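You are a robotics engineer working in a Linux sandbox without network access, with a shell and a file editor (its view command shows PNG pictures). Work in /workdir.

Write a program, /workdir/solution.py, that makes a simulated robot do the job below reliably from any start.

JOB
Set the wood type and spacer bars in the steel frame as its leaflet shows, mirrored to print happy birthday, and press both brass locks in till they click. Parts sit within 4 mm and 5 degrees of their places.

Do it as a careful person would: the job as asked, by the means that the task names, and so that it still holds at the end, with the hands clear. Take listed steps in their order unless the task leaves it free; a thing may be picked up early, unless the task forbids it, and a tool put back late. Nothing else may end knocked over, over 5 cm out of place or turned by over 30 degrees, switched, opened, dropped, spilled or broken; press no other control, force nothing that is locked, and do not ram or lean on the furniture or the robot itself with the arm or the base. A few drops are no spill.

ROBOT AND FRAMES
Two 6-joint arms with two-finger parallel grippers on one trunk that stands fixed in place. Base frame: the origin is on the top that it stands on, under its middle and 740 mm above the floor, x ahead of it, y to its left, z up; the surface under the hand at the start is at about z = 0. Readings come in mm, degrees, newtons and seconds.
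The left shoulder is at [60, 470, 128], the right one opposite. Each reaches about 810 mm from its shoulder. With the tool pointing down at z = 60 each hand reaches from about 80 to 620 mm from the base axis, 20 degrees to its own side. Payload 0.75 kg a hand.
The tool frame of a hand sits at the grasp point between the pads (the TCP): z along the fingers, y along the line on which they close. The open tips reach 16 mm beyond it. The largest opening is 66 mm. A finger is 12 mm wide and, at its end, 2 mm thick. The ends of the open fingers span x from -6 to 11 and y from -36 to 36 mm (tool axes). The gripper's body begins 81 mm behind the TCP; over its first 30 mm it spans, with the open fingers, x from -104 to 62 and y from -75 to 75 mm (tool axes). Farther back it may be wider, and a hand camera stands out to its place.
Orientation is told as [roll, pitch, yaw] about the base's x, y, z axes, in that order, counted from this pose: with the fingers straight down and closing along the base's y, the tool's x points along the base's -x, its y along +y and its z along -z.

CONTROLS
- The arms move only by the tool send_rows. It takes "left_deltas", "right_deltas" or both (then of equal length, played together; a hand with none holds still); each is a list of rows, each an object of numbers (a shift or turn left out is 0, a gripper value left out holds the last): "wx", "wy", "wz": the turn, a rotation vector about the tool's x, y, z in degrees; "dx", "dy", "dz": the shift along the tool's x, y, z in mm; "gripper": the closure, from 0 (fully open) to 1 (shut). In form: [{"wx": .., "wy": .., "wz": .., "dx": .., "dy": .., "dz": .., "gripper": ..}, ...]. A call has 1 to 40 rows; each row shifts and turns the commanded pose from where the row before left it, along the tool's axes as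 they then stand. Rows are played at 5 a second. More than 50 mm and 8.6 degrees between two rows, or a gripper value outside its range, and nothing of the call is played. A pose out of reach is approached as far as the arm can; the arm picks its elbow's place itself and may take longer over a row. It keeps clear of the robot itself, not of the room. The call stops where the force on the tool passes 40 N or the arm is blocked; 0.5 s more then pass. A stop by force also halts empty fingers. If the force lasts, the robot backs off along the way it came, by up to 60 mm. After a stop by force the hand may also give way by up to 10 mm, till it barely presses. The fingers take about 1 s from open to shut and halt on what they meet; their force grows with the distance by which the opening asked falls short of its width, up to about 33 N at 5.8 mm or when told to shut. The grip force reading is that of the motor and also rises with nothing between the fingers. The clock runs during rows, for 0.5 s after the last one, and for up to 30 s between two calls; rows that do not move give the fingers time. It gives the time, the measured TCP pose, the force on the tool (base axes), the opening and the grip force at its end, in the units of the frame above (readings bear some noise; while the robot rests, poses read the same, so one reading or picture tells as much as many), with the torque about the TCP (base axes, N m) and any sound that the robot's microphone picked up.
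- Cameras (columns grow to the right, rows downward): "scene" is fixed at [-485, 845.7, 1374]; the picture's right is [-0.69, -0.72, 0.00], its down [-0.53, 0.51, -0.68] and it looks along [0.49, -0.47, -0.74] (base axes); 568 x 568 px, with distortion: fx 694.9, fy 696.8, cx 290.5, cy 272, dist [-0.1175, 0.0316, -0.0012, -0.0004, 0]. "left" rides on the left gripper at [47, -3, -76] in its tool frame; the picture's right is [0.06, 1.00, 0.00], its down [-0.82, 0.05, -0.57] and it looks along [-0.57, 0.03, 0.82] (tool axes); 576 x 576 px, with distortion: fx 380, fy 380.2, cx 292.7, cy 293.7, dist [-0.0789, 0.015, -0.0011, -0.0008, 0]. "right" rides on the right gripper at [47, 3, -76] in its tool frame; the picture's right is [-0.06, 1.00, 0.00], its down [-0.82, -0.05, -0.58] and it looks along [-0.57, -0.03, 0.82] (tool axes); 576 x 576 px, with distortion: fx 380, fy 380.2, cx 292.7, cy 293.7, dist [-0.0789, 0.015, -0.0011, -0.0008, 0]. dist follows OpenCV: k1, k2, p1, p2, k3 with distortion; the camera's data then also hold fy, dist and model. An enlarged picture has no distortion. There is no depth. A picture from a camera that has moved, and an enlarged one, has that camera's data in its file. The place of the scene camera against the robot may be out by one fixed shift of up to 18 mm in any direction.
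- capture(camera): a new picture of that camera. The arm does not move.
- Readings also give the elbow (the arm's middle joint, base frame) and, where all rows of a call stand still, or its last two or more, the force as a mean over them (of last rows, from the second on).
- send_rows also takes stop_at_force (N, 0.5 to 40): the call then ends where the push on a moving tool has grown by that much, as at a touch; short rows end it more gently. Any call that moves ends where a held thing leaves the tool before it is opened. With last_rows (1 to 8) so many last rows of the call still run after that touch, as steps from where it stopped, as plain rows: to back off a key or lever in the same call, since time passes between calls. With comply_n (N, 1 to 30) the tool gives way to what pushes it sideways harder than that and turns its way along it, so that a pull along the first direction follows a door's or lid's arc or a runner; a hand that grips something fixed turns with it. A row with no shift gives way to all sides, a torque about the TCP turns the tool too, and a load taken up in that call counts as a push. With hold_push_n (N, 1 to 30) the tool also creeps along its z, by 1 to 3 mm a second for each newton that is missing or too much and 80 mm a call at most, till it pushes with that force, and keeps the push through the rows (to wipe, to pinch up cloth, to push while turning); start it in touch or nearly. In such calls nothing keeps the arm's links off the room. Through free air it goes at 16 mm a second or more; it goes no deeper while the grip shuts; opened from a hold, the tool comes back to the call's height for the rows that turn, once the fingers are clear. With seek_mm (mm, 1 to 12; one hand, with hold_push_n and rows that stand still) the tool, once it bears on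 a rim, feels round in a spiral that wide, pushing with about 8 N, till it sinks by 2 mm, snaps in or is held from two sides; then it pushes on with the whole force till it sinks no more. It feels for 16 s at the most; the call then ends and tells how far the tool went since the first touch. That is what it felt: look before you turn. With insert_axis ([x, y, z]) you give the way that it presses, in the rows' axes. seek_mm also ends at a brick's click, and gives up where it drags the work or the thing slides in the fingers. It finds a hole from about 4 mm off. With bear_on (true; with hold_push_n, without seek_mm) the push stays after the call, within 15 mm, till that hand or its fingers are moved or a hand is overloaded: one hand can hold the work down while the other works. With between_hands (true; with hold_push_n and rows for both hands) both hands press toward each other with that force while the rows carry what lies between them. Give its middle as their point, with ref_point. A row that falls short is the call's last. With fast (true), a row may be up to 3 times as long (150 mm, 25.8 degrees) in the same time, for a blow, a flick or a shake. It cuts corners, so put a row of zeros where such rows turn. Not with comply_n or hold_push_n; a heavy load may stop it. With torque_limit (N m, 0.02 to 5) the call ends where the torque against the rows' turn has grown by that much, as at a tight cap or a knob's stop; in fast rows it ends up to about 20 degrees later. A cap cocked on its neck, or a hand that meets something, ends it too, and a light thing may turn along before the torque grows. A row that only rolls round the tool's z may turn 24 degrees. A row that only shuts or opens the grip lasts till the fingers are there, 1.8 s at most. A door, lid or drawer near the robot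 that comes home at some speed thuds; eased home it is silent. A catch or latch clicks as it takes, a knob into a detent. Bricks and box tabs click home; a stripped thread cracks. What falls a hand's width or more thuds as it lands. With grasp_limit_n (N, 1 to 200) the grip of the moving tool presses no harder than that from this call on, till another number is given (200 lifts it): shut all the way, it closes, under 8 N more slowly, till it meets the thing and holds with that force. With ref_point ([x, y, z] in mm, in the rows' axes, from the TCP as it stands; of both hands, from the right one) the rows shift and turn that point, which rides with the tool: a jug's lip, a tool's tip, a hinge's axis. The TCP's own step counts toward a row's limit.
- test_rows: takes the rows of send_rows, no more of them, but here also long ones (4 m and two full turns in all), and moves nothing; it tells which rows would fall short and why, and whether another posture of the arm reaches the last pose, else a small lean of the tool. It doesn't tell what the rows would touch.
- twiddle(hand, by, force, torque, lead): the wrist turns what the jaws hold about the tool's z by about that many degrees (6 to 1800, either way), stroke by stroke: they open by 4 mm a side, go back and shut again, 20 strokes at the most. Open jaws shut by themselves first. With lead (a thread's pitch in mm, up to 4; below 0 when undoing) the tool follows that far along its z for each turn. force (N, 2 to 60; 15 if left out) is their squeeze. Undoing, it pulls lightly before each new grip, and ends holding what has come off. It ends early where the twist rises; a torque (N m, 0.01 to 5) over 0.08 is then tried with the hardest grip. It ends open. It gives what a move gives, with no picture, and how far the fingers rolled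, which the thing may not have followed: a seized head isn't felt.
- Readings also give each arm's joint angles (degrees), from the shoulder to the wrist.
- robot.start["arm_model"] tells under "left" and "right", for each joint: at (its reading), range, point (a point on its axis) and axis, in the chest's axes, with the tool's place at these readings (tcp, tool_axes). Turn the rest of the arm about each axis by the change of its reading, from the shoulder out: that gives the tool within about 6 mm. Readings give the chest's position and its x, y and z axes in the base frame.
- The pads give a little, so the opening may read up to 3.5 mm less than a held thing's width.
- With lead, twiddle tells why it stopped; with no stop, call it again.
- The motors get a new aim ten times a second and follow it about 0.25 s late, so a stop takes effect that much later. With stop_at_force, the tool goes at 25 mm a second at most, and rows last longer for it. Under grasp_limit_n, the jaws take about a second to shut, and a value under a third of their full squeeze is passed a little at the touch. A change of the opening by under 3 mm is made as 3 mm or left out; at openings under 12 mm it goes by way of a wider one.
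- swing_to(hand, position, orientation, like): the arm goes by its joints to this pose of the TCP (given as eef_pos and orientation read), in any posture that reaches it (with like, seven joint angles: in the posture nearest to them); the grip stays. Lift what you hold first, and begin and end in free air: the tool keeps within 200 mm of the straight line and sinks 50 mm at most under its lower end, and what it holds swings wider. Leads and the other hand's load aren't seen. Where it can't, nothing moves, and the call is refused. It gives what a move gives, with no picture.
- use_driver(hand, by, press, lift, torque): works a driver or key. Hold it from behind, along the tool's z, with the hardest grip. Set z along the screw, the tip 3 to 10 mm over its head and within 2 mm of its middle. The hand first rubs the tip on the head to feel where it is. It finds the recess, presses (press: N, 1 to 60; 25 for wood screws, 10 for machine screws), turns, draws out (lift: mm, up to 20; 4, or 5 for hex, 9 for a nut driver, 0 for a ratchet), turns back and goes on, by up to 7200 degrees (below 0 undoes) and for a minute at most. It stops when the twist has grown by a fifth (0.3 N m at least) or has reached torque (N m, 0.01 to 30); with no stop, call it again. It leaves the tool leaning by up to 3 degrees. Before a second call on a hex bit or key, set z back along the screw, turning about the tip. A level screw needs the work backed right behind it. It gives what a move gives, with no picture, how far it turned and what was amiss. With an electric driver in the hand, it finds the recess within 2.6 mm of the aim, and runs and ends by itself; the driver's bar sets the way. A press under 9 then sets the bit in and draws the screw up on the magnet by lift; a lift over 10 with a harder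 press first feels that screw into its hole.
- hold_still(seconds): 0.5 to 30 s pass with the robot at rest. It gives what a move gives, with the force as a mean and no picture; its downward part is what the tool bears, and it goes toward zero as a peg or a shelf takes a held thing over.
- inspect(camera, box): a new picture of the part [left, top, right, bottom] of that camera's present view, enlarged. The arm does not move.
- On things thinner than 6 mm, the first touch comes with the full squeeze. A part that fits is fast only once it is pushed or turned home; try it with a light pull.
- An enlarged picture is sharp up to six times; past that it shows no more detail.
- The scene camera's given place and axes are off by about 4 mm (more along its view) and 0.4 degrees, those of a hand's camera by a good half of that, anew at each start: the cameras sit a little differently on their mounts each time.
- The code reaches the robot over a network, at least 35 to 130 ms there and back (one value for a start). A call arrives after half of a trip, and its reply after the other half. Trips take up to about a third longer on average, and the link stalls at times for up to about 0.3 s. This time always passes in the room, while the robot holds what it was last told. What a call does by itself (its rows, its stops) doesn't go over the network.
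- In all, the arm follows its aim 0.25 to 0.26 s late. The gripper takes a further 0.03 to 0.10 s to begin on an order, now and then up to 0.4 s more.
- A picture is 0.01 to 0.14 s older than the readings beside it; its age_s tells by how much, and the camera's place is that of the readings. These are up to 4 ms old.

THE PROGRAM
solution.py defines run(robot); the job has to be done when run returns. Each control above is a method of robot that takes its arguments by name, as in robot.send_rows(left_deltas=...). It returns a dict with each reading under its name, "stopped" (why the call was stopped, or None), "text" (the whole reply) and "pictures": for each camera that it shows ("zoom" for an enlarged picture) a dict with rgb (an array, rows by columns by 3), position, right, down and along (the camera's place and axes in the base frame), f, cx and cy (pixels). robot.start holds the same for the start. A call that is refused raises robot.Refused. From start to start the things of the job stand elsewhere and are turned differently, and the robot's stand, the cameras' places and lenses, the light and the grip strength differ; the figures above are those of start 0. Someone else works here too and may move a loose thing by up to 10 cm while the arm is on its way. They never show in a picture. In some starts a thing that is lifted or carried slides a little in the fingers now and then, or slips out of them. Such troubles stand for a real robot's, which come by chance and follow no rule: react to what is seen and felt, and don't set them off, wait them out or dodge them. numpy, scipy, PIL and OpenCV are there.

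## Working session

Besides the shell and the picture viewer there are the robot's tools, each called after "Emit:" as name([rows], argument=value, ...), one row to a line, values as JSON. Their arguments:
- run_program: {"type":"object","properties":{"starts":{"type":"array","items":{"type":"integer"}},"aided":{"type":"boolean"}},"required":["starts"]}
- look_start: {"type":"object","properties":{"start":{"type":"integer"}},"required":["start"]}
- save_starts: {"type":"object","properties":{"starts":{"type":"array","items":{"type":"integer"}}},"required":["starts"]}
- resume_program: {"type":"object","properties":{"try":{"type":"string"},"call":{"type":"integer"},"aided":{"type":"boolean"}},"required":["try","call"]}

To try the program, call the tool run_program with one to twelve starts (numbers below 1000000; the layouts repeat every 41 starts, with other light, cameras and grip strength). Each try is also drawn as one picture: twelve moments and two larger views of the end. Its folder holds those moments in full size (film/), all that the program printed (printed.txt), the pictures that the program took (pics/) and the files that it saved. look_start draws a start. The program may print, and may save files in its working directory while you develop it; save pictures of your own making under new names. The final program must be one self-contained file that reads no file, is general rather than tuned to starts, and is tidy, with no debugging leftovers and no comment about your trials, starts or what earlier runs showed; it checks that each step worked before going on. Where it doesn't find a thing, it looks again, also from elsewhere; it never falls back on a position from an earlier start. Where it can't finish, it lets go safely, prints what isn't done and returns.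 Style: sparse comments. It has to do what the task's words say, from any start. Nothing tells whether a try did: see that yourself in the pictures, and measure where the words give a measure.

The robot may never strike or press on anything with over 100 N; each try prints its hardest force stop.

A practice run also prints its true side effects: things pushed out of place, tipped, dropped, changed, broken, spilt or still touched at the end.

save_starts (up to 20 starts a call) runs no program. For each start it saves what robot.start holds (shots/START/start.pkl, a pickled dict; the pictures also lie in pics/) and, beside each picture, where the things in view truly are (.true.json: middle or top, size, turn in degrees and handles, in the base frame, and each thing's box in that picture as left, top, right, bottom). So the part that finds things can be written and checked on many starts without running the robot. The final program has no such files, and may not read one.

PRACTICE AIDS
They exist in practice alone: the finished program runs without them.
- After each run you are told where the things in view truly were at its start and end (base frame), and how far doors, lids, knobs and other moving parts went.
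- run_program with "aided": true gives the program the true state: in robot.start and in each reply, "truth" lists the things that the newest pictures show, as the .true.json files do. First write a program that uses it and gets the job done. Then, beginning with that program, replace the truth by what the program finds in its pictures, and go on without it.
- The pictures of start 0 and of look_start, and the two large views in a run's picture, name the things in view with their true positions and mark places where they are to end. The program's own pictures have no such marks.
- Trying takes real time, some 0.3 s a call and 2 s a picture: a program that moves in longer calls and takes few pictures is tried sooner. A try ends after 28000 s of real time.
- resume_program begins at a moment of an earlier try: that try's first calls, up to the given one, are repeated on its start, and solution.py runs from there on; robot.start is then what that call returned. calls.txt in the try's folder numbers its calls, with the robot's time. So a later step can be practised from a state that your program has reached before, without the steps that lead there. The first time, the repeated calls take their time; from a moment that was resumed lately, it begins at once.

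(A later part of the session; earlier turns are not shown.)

View /tmp/m2.png

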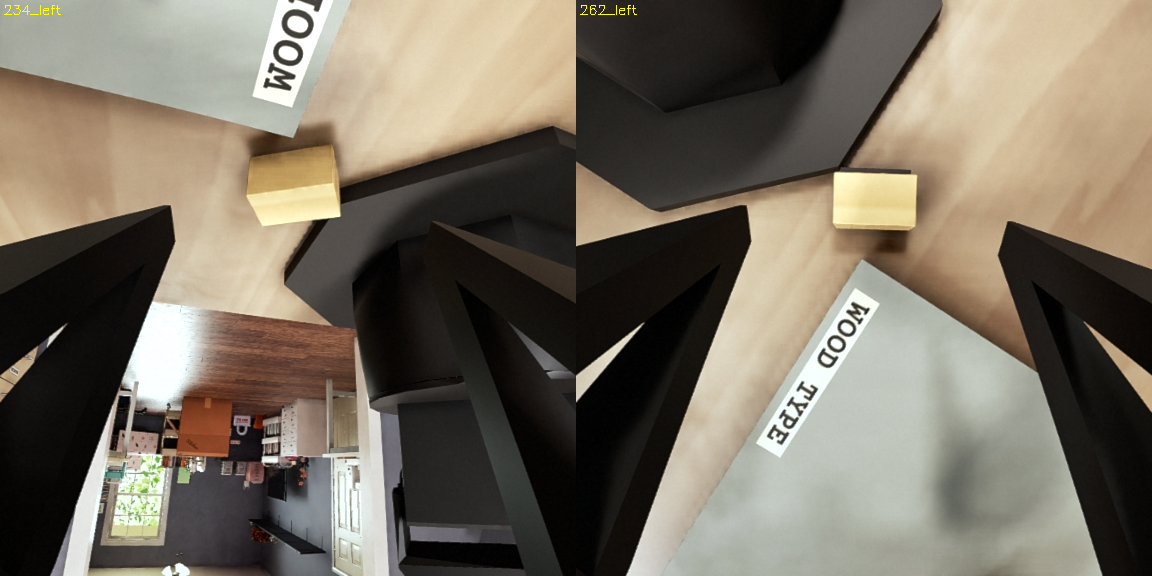

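```bash
cd /workdir; ls w w/src; wc -l w/src/*.py
```

```text
w:
a.png
bars.pkl
bars_held.pkl
base.py
bound.pkl
build.py
cal.pkl
cal1.pkl
cal1.py
cal2.py
cfg.py
cfg_faults.py
collect1.py
data.py
dev.py
e1.py
ed.py
ends.pkl
ev.pkl
fing.py
fing2.py
fing3.py
kin.py
last.sh
lib.py
meas.pkl
mont.py
oracle.py
plan.png
plan.py
play.npy
probe.py
runlib.py
src
src_023
src_027
src_028
src_031
stats.py
t
t1.py
t2.py
t3.py
t_bars.py
t_bars2.py
t_bars3.py
t_bars4.py
t_bars5.py
t_bars6.py
t_cal.py
t_cal2.py
t_col.py
t_col2.py
t_ends.py
t_ends2.py
t_eval.py
t_eval2.py
t_find.py
t_geo.py
t_glyph.py
t_lock.py
t_meas.py
t_mv.py
t_o.py
t_o2.py
t_pics.py
t_plan.py
t_play.py
t_prof.py
t_reach.py
t_rep.py
t_stray.py
t_surv.py
t_tip.py
t_trust.py
t_x.py
vis.py
x1.py
x_short.py

w/src:
a_geom.py
b_shapes.py
c_view.py
c_wfind.py
d_arm.py
e_bench.py
f_fetch.py
g_job.py
  129 w/src/a_geom.py
  132 w/src/b_shapes.py
  191 w/src/c_view.py
  244 w/src/c_wfind.py
  257 w/src/d_arm.py
  265 w/src/e_bench.py
  322 w/src/f_fetch.py
  460 w/src/g_job.py
 2000 total
```

```bash
cd /workdir/w; cat src/a_geom.py src/b_shapes.py src/c_view.py
```

```text
import contextlib
import copy
import itertools

import cv2
import numpy as np
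from numpy.lib.stride_tricks import sliding_window_view
from numpy.linalg import inv, norm
from scipy.spatial.transform import Rotation

cv2.setNumThreads(1)


class Failure(Exception):
    """The job cannot be finished."""


class Mishap(Exception):
    """A step went wrong and is to be tried again."""


def Rx(deg):
    c, s = np.cos(np.radians(deg)), np.sin(np.radians(deg))
    return np.array([[1, 0, 0], [0, c, -s], [0, s, c]])


def Ry(deg):
    c, s = np.cos(np.radians(deg)), np.sin(np.radians(deg))
    return np.array([[c, 0, s], [0, 1, 0], [-s, 0, c]])


def Rz(deg):
    c, s = np.cos(np.radians(deg)), np.sin(np.radians(deg))
    return np.array([[c, -s, 0], [s, c, 0], [0, 0, 1]])


EYE = np.eye(3)
DOWN = np.diag([-1.0, 1.0, -1.0])


def pose(R=EYE, p=(0, 0, 0)):
    T = np.eye(4)
    T[:3, :3], T[:3, 3] = R, p
    return T


def shift(x=0, y=0, z=0):
    return pose(EYE, (x, y, z))


def apply(T, P):
    return np.asarray(P, float) @ T[:3, :3].T + T[:3, 3]


def turn(deg):
    return cv2.Rodrigues(np.radians(np.asarray(deg, float)))[0]


def twist(v):
    return pose(turn(v[3:]), v[:3])


def untwist(T):
    return np.r_[T[:3, 3], Rotation.from_matrix(T[:3, :3]).as_rotvec(degrees=True)]


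def heading(T):
    return np.degrees(np.arctan2(T[1, 0] - T[0, 1], T[0, 0] + T[1, 1]))


def level(T, z):
    return pose(Rz(heading(T)), (*T[:2, 3], z))


def unit(v):
    return v / (norm(v, axis=-1, keepdims=True) + 1e-12)


def angle(a, b):
    return np.degrees(np.arccos(np.clip(unit(a) @ unit(b), -1, 1)))


def span(x0, x1, y0, y1, z0, z1):
    """A box as (pose, half sizes)."""
    return shift((x0 + x1) / 2, (y0 + y1) / 2, (z0 + z1) / 2), np.abs([x1 - x0, y1 - y0, z1 - z0]) / 2


def moved(T, boxes):
    return [(T @ B, half) for B, half in boxes]


def grid(*axes):
    return np.array(list(itertools.product(*axes)), float)


CORNERS = grid(*[(-1, 1)] * 3)


def corners(box):
    return apply(box[0], CORNERS * box[1])


def distance(P, box):
    """Signed distance of points from a box."""
    d = np.abs((P - box[0][:3, 3]) @ box[0][:3, :3]) - box[1]
    return norm(np.maximum(d, 0), axis=-1) + np.minimum(d.max(-1), 0)


def hidden(P, eye, boxes):
    out = np.zeros(len(P), bool)
    for T, half in boxes:
        a = (P - T[:3, 3]) @ T[:3, :3]
        d = (eye - P) @ T[:3, :3] + 1e-9
        t1, t2 = (0.15 - half - a) / d, (half - 0.15 - a) / d
        near, far = np.minimum(t1, t2).max(1), np.maximum(t1, t2).min(1)
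        out |= (near < far) & (far > 0) & (near < 1)
    return out


def along(segments, step):
    """Points and directions sampled along line segments."""
    P, D = [], []
    for a, b in np.asarray(segments, float):
        n = max(1, round(norm(b - a) / step))
        P.append(a + np.outer((np.arange(n) + 0.5) / n, b - a))
        D.append(np.tile(unit(b - a), (n, 1)))
    return np.vstack(P), np.vstack(D)




# Measures in mm. A part's x runs up its letter, its z out of its face; its origin is the body's middle.
ROWS = (("flower", "Y", "P", "P", "A", "H", "flower"), ("Y", "A", "D", "H", "T", "R", "I", "B"))
WIDTHS = dict(flower=28, H=22, A=24, P=20, Y=20, B=21, I=12, R=22, T=19, D=22)
SLAB = 9.0
FLOOR, RIM = 5.0, 15.0
FAR, SIDE, TEETH, NEAR, NOTCH = 66.7, 82.0, -54.7, -68.8, (17.0, 63.0)
OUTER = (80.6, 96.0)
WOOD, INK, BRASS, ORANGE = range(8, 12)


def bowl(stem, tip, top, bottom):
    r = min((top - bottom) / 2, 8.5)
    a = np.radians(np.arange(0, 181, 12))
    arc = np.column_stack([tip + r * (1 - np.sin(a)), np.where(a < np.pi / 2, top - r, bottom + r) + r * np.cos(a)])
    return [(stem, top), *arc, (stem, bottom)]


def stem(u):
    return [(u, -18), (u, 18)]


GLYPHS = dict(
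    H=[stem(-7.1), stem(7.1), [(-7, 0), (7, 0)]],
    I=[stem(0)],
    T=[stem(0), [(-9, 12.6), (9, 12.6)]],
    Y=[[(-7, 18), (0, -2), (7, 18)], [(0, -2), (0, -18)]],
    A=[[(-8.5, -18), (0, 16), (8.5, -18)], [(-5, -6.2), (5, -6.2)]],
    P=[stem(6), bowl(6, -5.7, 12.6, -1.6)],
    R=[stem(7), bowl(7, -6.7, 12.6, -0.5), [(-0.3, -0.5), (-7.7, -18)]],
    B=[stem(6.5), bowl(6.5, -5.5, 12.6, 0.6), bowl(6.5, -6.5, 0.6, -12.6)],
    D=[stem(7), bowl(7, -7, 12.6, -12.6)],
)


def ink_of(name, half, k=8):
    """The dark marks on a part's face, drawn at k pixels per mm as seen from above."""
    mid = np.array([half[1], half[0]]) * k
    im = np.zeros((2 * mid[::-1]).astype(int) + 1, np.uint8)

    def px(uv):
        return np.round(mid + np.multiply(uv, (k, -k))).astype(np.int32)

    if name == "flower":
        for r, size, a in [(0, 2.7, 0)] + [(7.1, 3.15, np.radians(30 + 60 * i)) for i in range(6)]:
            cv2.circle(im, px((r * np.cos(a), r * np.sin(a))).tolist(), round(size * k), 1, -1)
    elif name in GLYPHS:
        cv2.polylines(im, [px(line) for line in GLYPHS[name]], False, 1, round(3.7 * k))
        im[:5 * k // 2] = im[-5 * k // 2:] = im[:, :2 * k] = im[:, -2 * k:] = 0
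    return im, lambda p: ((mid - p) / k)[..., ::-1]


class Shape:
    """A thing's edges (points P, directions D) and its solid boxes."""

    def __init__(self, segments, solids, step):
        self.P, self.D = along(segments, step)
        self.solids = solids


class Part(Shape):
    def __init__(self, name, size, relief, colour):
        self.name, self.half, self.colour = name, np.array(size) / 2, colour
        self.kind = name if name in ("bar", "lock") else "block"
        self.twofold = name in ("flower", "H", "I", "bar", "lock")
        self.bulk = shift(z=relief / 2), self.half + (0, 0, relief / 2)
        ends = CORNERS * self.half
        segments = [(a, b) for a, b in itertools.combinations(ends, 2) if (a != b).sum() == 1]
        super().__init__(segments, [(shift(), self.half)], 4 if name == "bar" else 2)
        self.rim = along(segments, 8 if name == "bar" else 4)
        self.body = len(self.P)
        ink, to_mm = ink_of(name, self.half)
        top = self.half[2] + relief
        for c in cv2.findContours(ink, cv2.RETR_LIST, cv2.CHAIN_APPROX_NONE)[0]:
            xy = to_mm(c[:, 0])
            d = np.roll(xy, -5, 0) - np.roll(xy, 5, 0)
            keep = [i for i in range(8, len(xy), 20) if norm(d[i]) > 1.1]
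            self.P = np.vstack([self.P, np.column_stack([xy[keep], np.full(len(keep), top)])])
            self.D = np.vstack([self.D, np.column_stack([unit(d[keep]), np.zeros(len(keep))])])
        spots = []
        for axis, s in itertools.product(range(3), (-1, 1)):
            if (axis, s) == (2, 1) and ink.any():
                continue
            grids = [np.linspace(-h + 2.5, h - 2.5, max(2, round(h / 4))) for h in self.half]
            grids[axis] = [s * self.half[axis]]
            face = list(itertools.product(*grids))
            spots += [(*p, *(s * EYE[axis]), 4 * self.half.prod() / self.half[axis] / len(face), colour) for p in face]
        for area, z, kind, least in ((ink, top, INK, 9), (1 - ink, top - relief / 3, colour, 11)) if ink.any() else ():
            depth = cv2.distanceTransform(np.pad(area, 1), cv2.DIST_L2, 3)[1:-1, 1:-1]
            found = []
            while depth.max() >= min(least, 1.2 * 8 * relief + 1):
                v, u = np.unravel_index(depth.argmax(), depth.shape)
                found.append(to_mm(np.array([u, v])))
                cv2.circle(depth, (int(u), int(v)), 30, 0, -1)
            spots += [(*p, z, 0, 0, 1, area.sum() / 64 / len(found), kind) for p in found]
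        self.spots = np.array(spots)
        uv = grid(*(np.arange(12, n - 8, 10) for n in ink.shape[::-1])).astype(int)
        self.pattern = cv2.blur(ink.astype(np.float32), (7, 7))[uv[:, 1], uv[:, 0]]
        self.face = np.column_stack([to_mm(uv), np.full(len(uv), top)])

    def drop(self, R):
        """How far the part reaches below its origin when turned by R."""
        return -corners((pose(R) @ self.bulk[0], self.bulk[1]))[:, 2].min()


def frame_shape():
    (X, Y), (n0, n1) = OUTER, NOTCH
    half = [(FAR, SIDE), (TEETH, SIDE), (TEETH, n1), (NEAR, n1), (NEAR, n0), (TEETH, n0)]
    inner = half + [(x, -y) for x, y in half[::-1]]
    segments = []
    for ring, low in (([(X, Y), (X, -Y), (-X, -Y), (-X, Y)], 0), (inner, FLOOR)):
        segments += [((*a, z), (*b, z)) for a, b in zip(ring, ring[1:] + ring[:1]) for z in (low, RIM)]
    walls = [(FAR, X, -Y, Y), (-X, NEAR, -Y, Y), (-X, X, SIDE, Y), (-X, X, -Y, -SIDE),
             (-X, TEETH, -n0, n0), (-X, TEETH, n1, Y), (-X, TEETH, -Y, -n1)]
    return Shape(segments, [span(*w, 0, RIM) for w in walls] + [span(-X, X, -Y, Y, 0, FLOOR)], 4)


def finger_shape(opening, length=45):
    segments = []
    for s in (-1, 1):
        y, z = s * opening / 2, 16 - length
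        back = y + s * 0.04 * length
        segments += [((-1.5, y, 16), (8.6, y, 16)), ((-1.5, y, 16), (-1.5 - 0.17 * length, back, z)),
                     ((8.6, y + s * 1.5, 16), (8.6 + 0.24 * length, y + s * (1.5 + 0.32 * length), z))]
    return Shape(segments, [], 1.5)


FRAME = frame_shape()
PARTS = {name: Part(name, (34, w, 20), 3, WOOD) for name, w in WIDTHS.items()}
PARTS["bar"] = Part("bar", (17, 162, 15), 0, ORANGE)
PARTS["lock"] = Part("lock", (13, 45, 22), 0, BRASS)


def finger_points(opening, grow=0.0):
    """The corners of the two fingers in the tool frame."""
    out = []
    for s in (-1, 1):
        out.append(np.array([(x, s * (opening / 2 + y), 16 - d)
                             for d in (-grow, 85) for x in (-1.5 - grow - 0.17 * d, 8.6 + grow + 0.24 * d)
                             for y in (0.04 * d - grow, 1.5 + grow + 0.32 * d)]))
    return out


def sample(im, uv, mode=cv2.INTER_LINEAR):
    flat = uv.reshape(-1, uv.shape[-2], 2).astype(np.float32)
    return cv2.remap(im, flat, None, mode).reshape(uv.shape[:-1] + im.shape[2:])


class View:
    """An undistorted picture and the pose T of its camera."""

    def __init__(self, pic, T):
        self.T, self.f, self.c = T, pic["f"], np.array([pic["cx"], pic["cy"]])
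        self.K = np.array([[self.f, 0, self.c[0]], [0, self.f, self.c[1]], [0, 0, 1]])
        lens = self.K.copy()
        lens[1, 1] = pic.get("fy", self.f)
        self.rgb = cv2.undistort(np.ascontiguousarray(pic["rgb"]), lens, np.array(pic.get("dist", [0.0] * 5)), None, self.K)
        self.log = cv2.GaussianBlur(np.log(self.rgb.astype(np.float32) + 25), (0, 0), 0.7)
        self.free = self.all()

    def all(self):
        return np.pad(np.ones(np.subtract(self.rgb.shape[:2], 6), np.uint8), 3)

    def unmasked(self):
        view = copy.copy(self)
        view.free = self.all()
        return view

    @property
    def eye(self):
        return self.T[:3, 3]

    def pixels(self, Pc):
        return Pc[..., :2] / np.maximum(Pc[..., 2:], 5) * self.f + self.c

    def project(self, P):
        return self.pixels(apply(inv(self.T), P))

    def cover(self, mask, P, value=0):
        """Paints over the hull of some points."""
        Pc = apply(inv(self.T), P)
        front, back = Pc[Pc[:, 2] >= 6], Pc[Pc[:, 2] < 6]
        cuts = [a + (b - a) * (a[2] - 6) / (a[2] - b[2]) for a in front for b in back]
        if len(front):
            cv2.fillConvexPoly(mask, cv2.convexHull(np.round(self.pixels(np.array([*front, *cuts]))).astype(np.int32)), value)

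    def sees(self, P):
        return sample(self.free, self.project(P)[None], cv2.INTER_NEAREST)[0] > 0

    def letter_match(self, part, T):
        """How well a block's face shows its letter at each of the poses T, and how much of it shows."""
        uv = self.project(part.face @ T[:, :3, :3].transpose(0, 2, 1) + T[:, None, :3, 3])
        seen = sample(self.free, uv, cv2.INTER_NEAREST)
        a, b = (unit(seen * (m - ((m * seen).sum(1) / (seen.sum(1) + 1e-6))[:, None]))
                for m in (sample(self.log, uv) @ (-2, 0, 1), part.pattern))
        return (a * b).sum(1), seen.mean(1)

    def bar_slide(self, T, others=()):
        """How far along its length a bar lies from T, judged by where its colour ends."""
        half, u, slides = PARTS["bar"].half, np.arange(20, 130, 0.5), [0]
        for s in (-1, 1):
            P = apply(T, grid((-3, 0, 3), s * u, half[2:] + 0.5))
            red = sample(self.log, self.project(P)[None])[0] @ (2, -2.8, 0.8)
            red[~self.sees(P) | hidden(P, self.eye, others)] = np.nan
            line = np.convolve(red.reshape(3, -1).mean(0), np.ones(4) / 4, "valid")
            inner, outer = line[:-5], line[5:]
            fall = np.nan_to_num(inner - outer)
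            ends = (fall > 0.12) & (outer < 0.6 * np.fmin.accumulate(inner)) & (np.cumsum(inner > 0) > 36)
            slides += [s * (u[4 + k + fall[k:k + 8].argmax()] - half[1]) for k in np.flatnonzero(ends)[:1]]
        return max(slides, key=abs)

    def edge_offsets(self, uv, t, sigma):
        """How far from each point, across its edge, the picture has an edge, and how clear that is."""
        n = t[:, ::-1] * (1, -1)
        s = np.arange(-int(2 * sigma) - 2, int(2 * sigma) + 2.1, 0.5)
        Q = uv[:, None] + n[:, None] * s[:, None]
        line = sum(sample(self.log, Q + t[:, None] * k) for k in (-1.5, 0, 1.5)) / 3
        free = sample(self.free, Q, cv2.INTER_NEAREST)
        G = norm(line[:, 4:] - line[:, :-4], axis=2)
        a, b, c = G[:, :-2], G[:, 1:-1], G[:, 2:]
        peak = np.tanh(b / 0.25) * (b >= a) * (b > c) * free[:, 5:-1] * free[:, 1:-5]
        k = (peak * np.exp(-0.5 * (s[3:-3] / sigma) ** 2)).argmax(1)
        a, b, c, peak = (m[np.arange(len(k)), k] for m in (a, b, c, peak))
        return n, s[3:-3][k] + 0.25 * (a - c) / np.minimum(a - 2 * b + c, -1e-6) * (peak > 0), peak

    def fit(self, shape, T, cov, sigmas=(4, 2.5, 1.5, 1), others=(), mean=None):
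        """Moves a shape from T onto the picture's edges; cov is the doubt of mean, in the shape's axes."""
        mean, prior = T if mean is None else mean, inv(cov)
        seen = ~hidden(shape.P, apply(inv(T), self.eye), shape.solids) & ~hidden(apply(T, shape.P), self.eye, others)
        seen &= self.sees(apply(T, shape.P))
        P, D = shape.P[seen], shape.D[seen]
        if len(P) < 8:
            return Fit(T, np.zeros((6, 6)), seen, np.zeros(len(P)))
        for sigma in sigmas:
            M = inv(self.T) @ T
            Pc = apply(M, P)
            uv = self.pixels(Pc)
            n, r, clear = self.edge_offsets(uv, unit(self.pixels(Pc + 0.5 * D @ M[:3, :3].T) - uv), sigma)
            g = (np.column_stack([n, -(n * Pc[:, :2]).sum(1) / Pc[:, 2]]) * self.f / Pc[:, 2:]) @ M[:3, :3]
            J = np.hstack([g, np.radians(np.cross(P, g))])
            pull, x = prior @ untwist(inv(mean) @ T), np.zeros(6)
            for _ in range(4):
                w = clear * np.exp(-0.5 * (r / sigma) ** 2) / (1 + (2 * (r - J @ x) / sigma) ** 2) / sigma ** 2
                info = J.T @ (J * w[:, None])
                x = np.linalg.solve(info + prior, J.T @ (w * r) - pull)
            T = T @ twist(x)
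        return Fit(T, info, seen, clear * np.exp(-0.5 * ((r - J @ x) / sigma) ** 2))


class Fit:
    def __init__(self, T, info, seen, match):
        self.T, self.info, self.seen, self.match = T, info, seen, match
        self.quality, self.score = match.sum() / (len(match) + 5), (match - 0.35).sum()


def doubt(*sigmas):
    return np.diag(np.square(np.array(sigmas, float)))


class Plan:
    """A view laid out flat on the level z around a centre, with maps of its edges by direction."""

    def __init__(self, view, centre, z, reach, mm):
        self.view, self.z, self.mm = view, z, mm
        self.size = 2 * int(reach / mm) + 1
        self.origin = np.asarray(centre[:2], float) - mm * (self.size // 2)
        W = inv(view.T)
        self.H = view.K @ np.column_stack([W[:3, 0] * mm, W[:3, 1] * mm, apply(W, (*self.origin, z))])
        blur = 0.4 * mm * view.f / norm(view.eye - (*centre[:2], z))
        self.free = self.warp(view.free, cv2.INTER_NEAREST)
        soft = cv2.GaussianBlur(self.warp(cv2.GaussianBlur(view.log, (0, 0), blur)), (0, 0), 0.7)
        gx, gy = cv2.Sobel(soft, -1, 1, 0) / 8, cv2.Sobel(soft, -1, 0, 1) / 8
        xx, xy, yy = ((a * b).sum(2) for a, b in ((gx, gx), (gx, gy), (gy, gy)))
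        clear = np.tanh(np.sqrt(xx + yy) / 0.07) * cv2.erode(self.free, np.ones((3, 3))) / (xx + yy + 1e-9)
        self.maps = []
        for a in np.arange(8) * np.pi / 4:
            agree = np.maximum((xx - yy) * np.cos(a) + 2 * xy * np.sin(a), 0) * clear
            self.maps.append(agree.astype(np.float32))

    def warp(self, im, mode=cv2.INTER_LINEAR):
        return cv2.warpPerspective(im, self.H, (self.size,) * 2, flags=mode | cv2.WARP_INVERSE_MAP)

    def flat(self, P):
        eye = self.view.eye
        xy = eye[:2] + (P[..., :2] - eye[:2]) * (self.z - eye[2]) / (P[..., 2:] - eye[2])
        return (xy - self.origin) / self.mm

    def edges(self, P, D):
        """Places and map numbers of edge points."""
        uv = self.flat(P)
        t = self.flat(P + D) - uv
        return uv, np.round(np.arctan2(t[..., 0], -t[..., 1]) / (np.pi / 8)).astype(int) % 8


def search_frame(view, guess, reach=130):
    """The frame's pose in a view whose camera pose is still rough."""
    plan = Plan(view, guess, SLAB + RIM, reach + 150, 2.0)
    maps = [cv2.GaussianBlur(m, (0, 0), 0.8) for m in plan.maps]
    n, found = int(reach / 2), []
    for yaw, z in itertools.product(range(-20, 21, 4), (-15, 0, 15)):
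        T = pose(Rz(yaw), (*guess[:2], SLAB + z))
        keep = ~hidden(FRAME.P, apply(inv(T), view.eye), FRAME.solids)
        uv, k = plan.edges(apply(T, FRAME.P[keep][::2]), FRAME.D[keep][::2] @ T[:3, :3].T)
        uv = np.clip(np.round(uv).astype(int), n, plan.size - n - 1)
        score = sum(maps[c][v - n:v + n + 1, u - n:u + n + 1] for (u, v), c in zip(uv, k)) / len(k)
        i, j = np.unravel_index(score.argmax(), score.shape)
        found.append((score.max(), shift(2 * (j - n), 2 * (i - n)) @ T))
    fits = []
    for _, T in sorted(found, key=lambda f: -f[0])[:6]:
        for sigmas in ((6, 5, 4, 3), (3, 2, 1.5, 1, 1)):
            fit = view.fit(FRAME, T, doubt(20, 20, 20, 5, 5, 5), sigmas)
            T = fit.T
        fits.append(fit)
    return max(fits, key=lambda f: f.score)


def track(view, shape, T, cov, others=(), spread=2.0):
    """A shape's pose in a view, near T."""
    starts = spread * np.array([(0, 0, 0), (1, 1, 0), (1, -1, 0), (-1, 1, 0), (-1, -1, 0), (0, 0, 1), (0, 0, -1)])
    sigmas = max(3, spread * view.f / norm(view.eye - T[:3, 3])), 3, 2, 1.5, 1
    fits = [view.fit(shape, T @ shift(*d), cov, sigmas, others, T) for d in starts]
    return max(fits, key=lambda f: f.score)
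```

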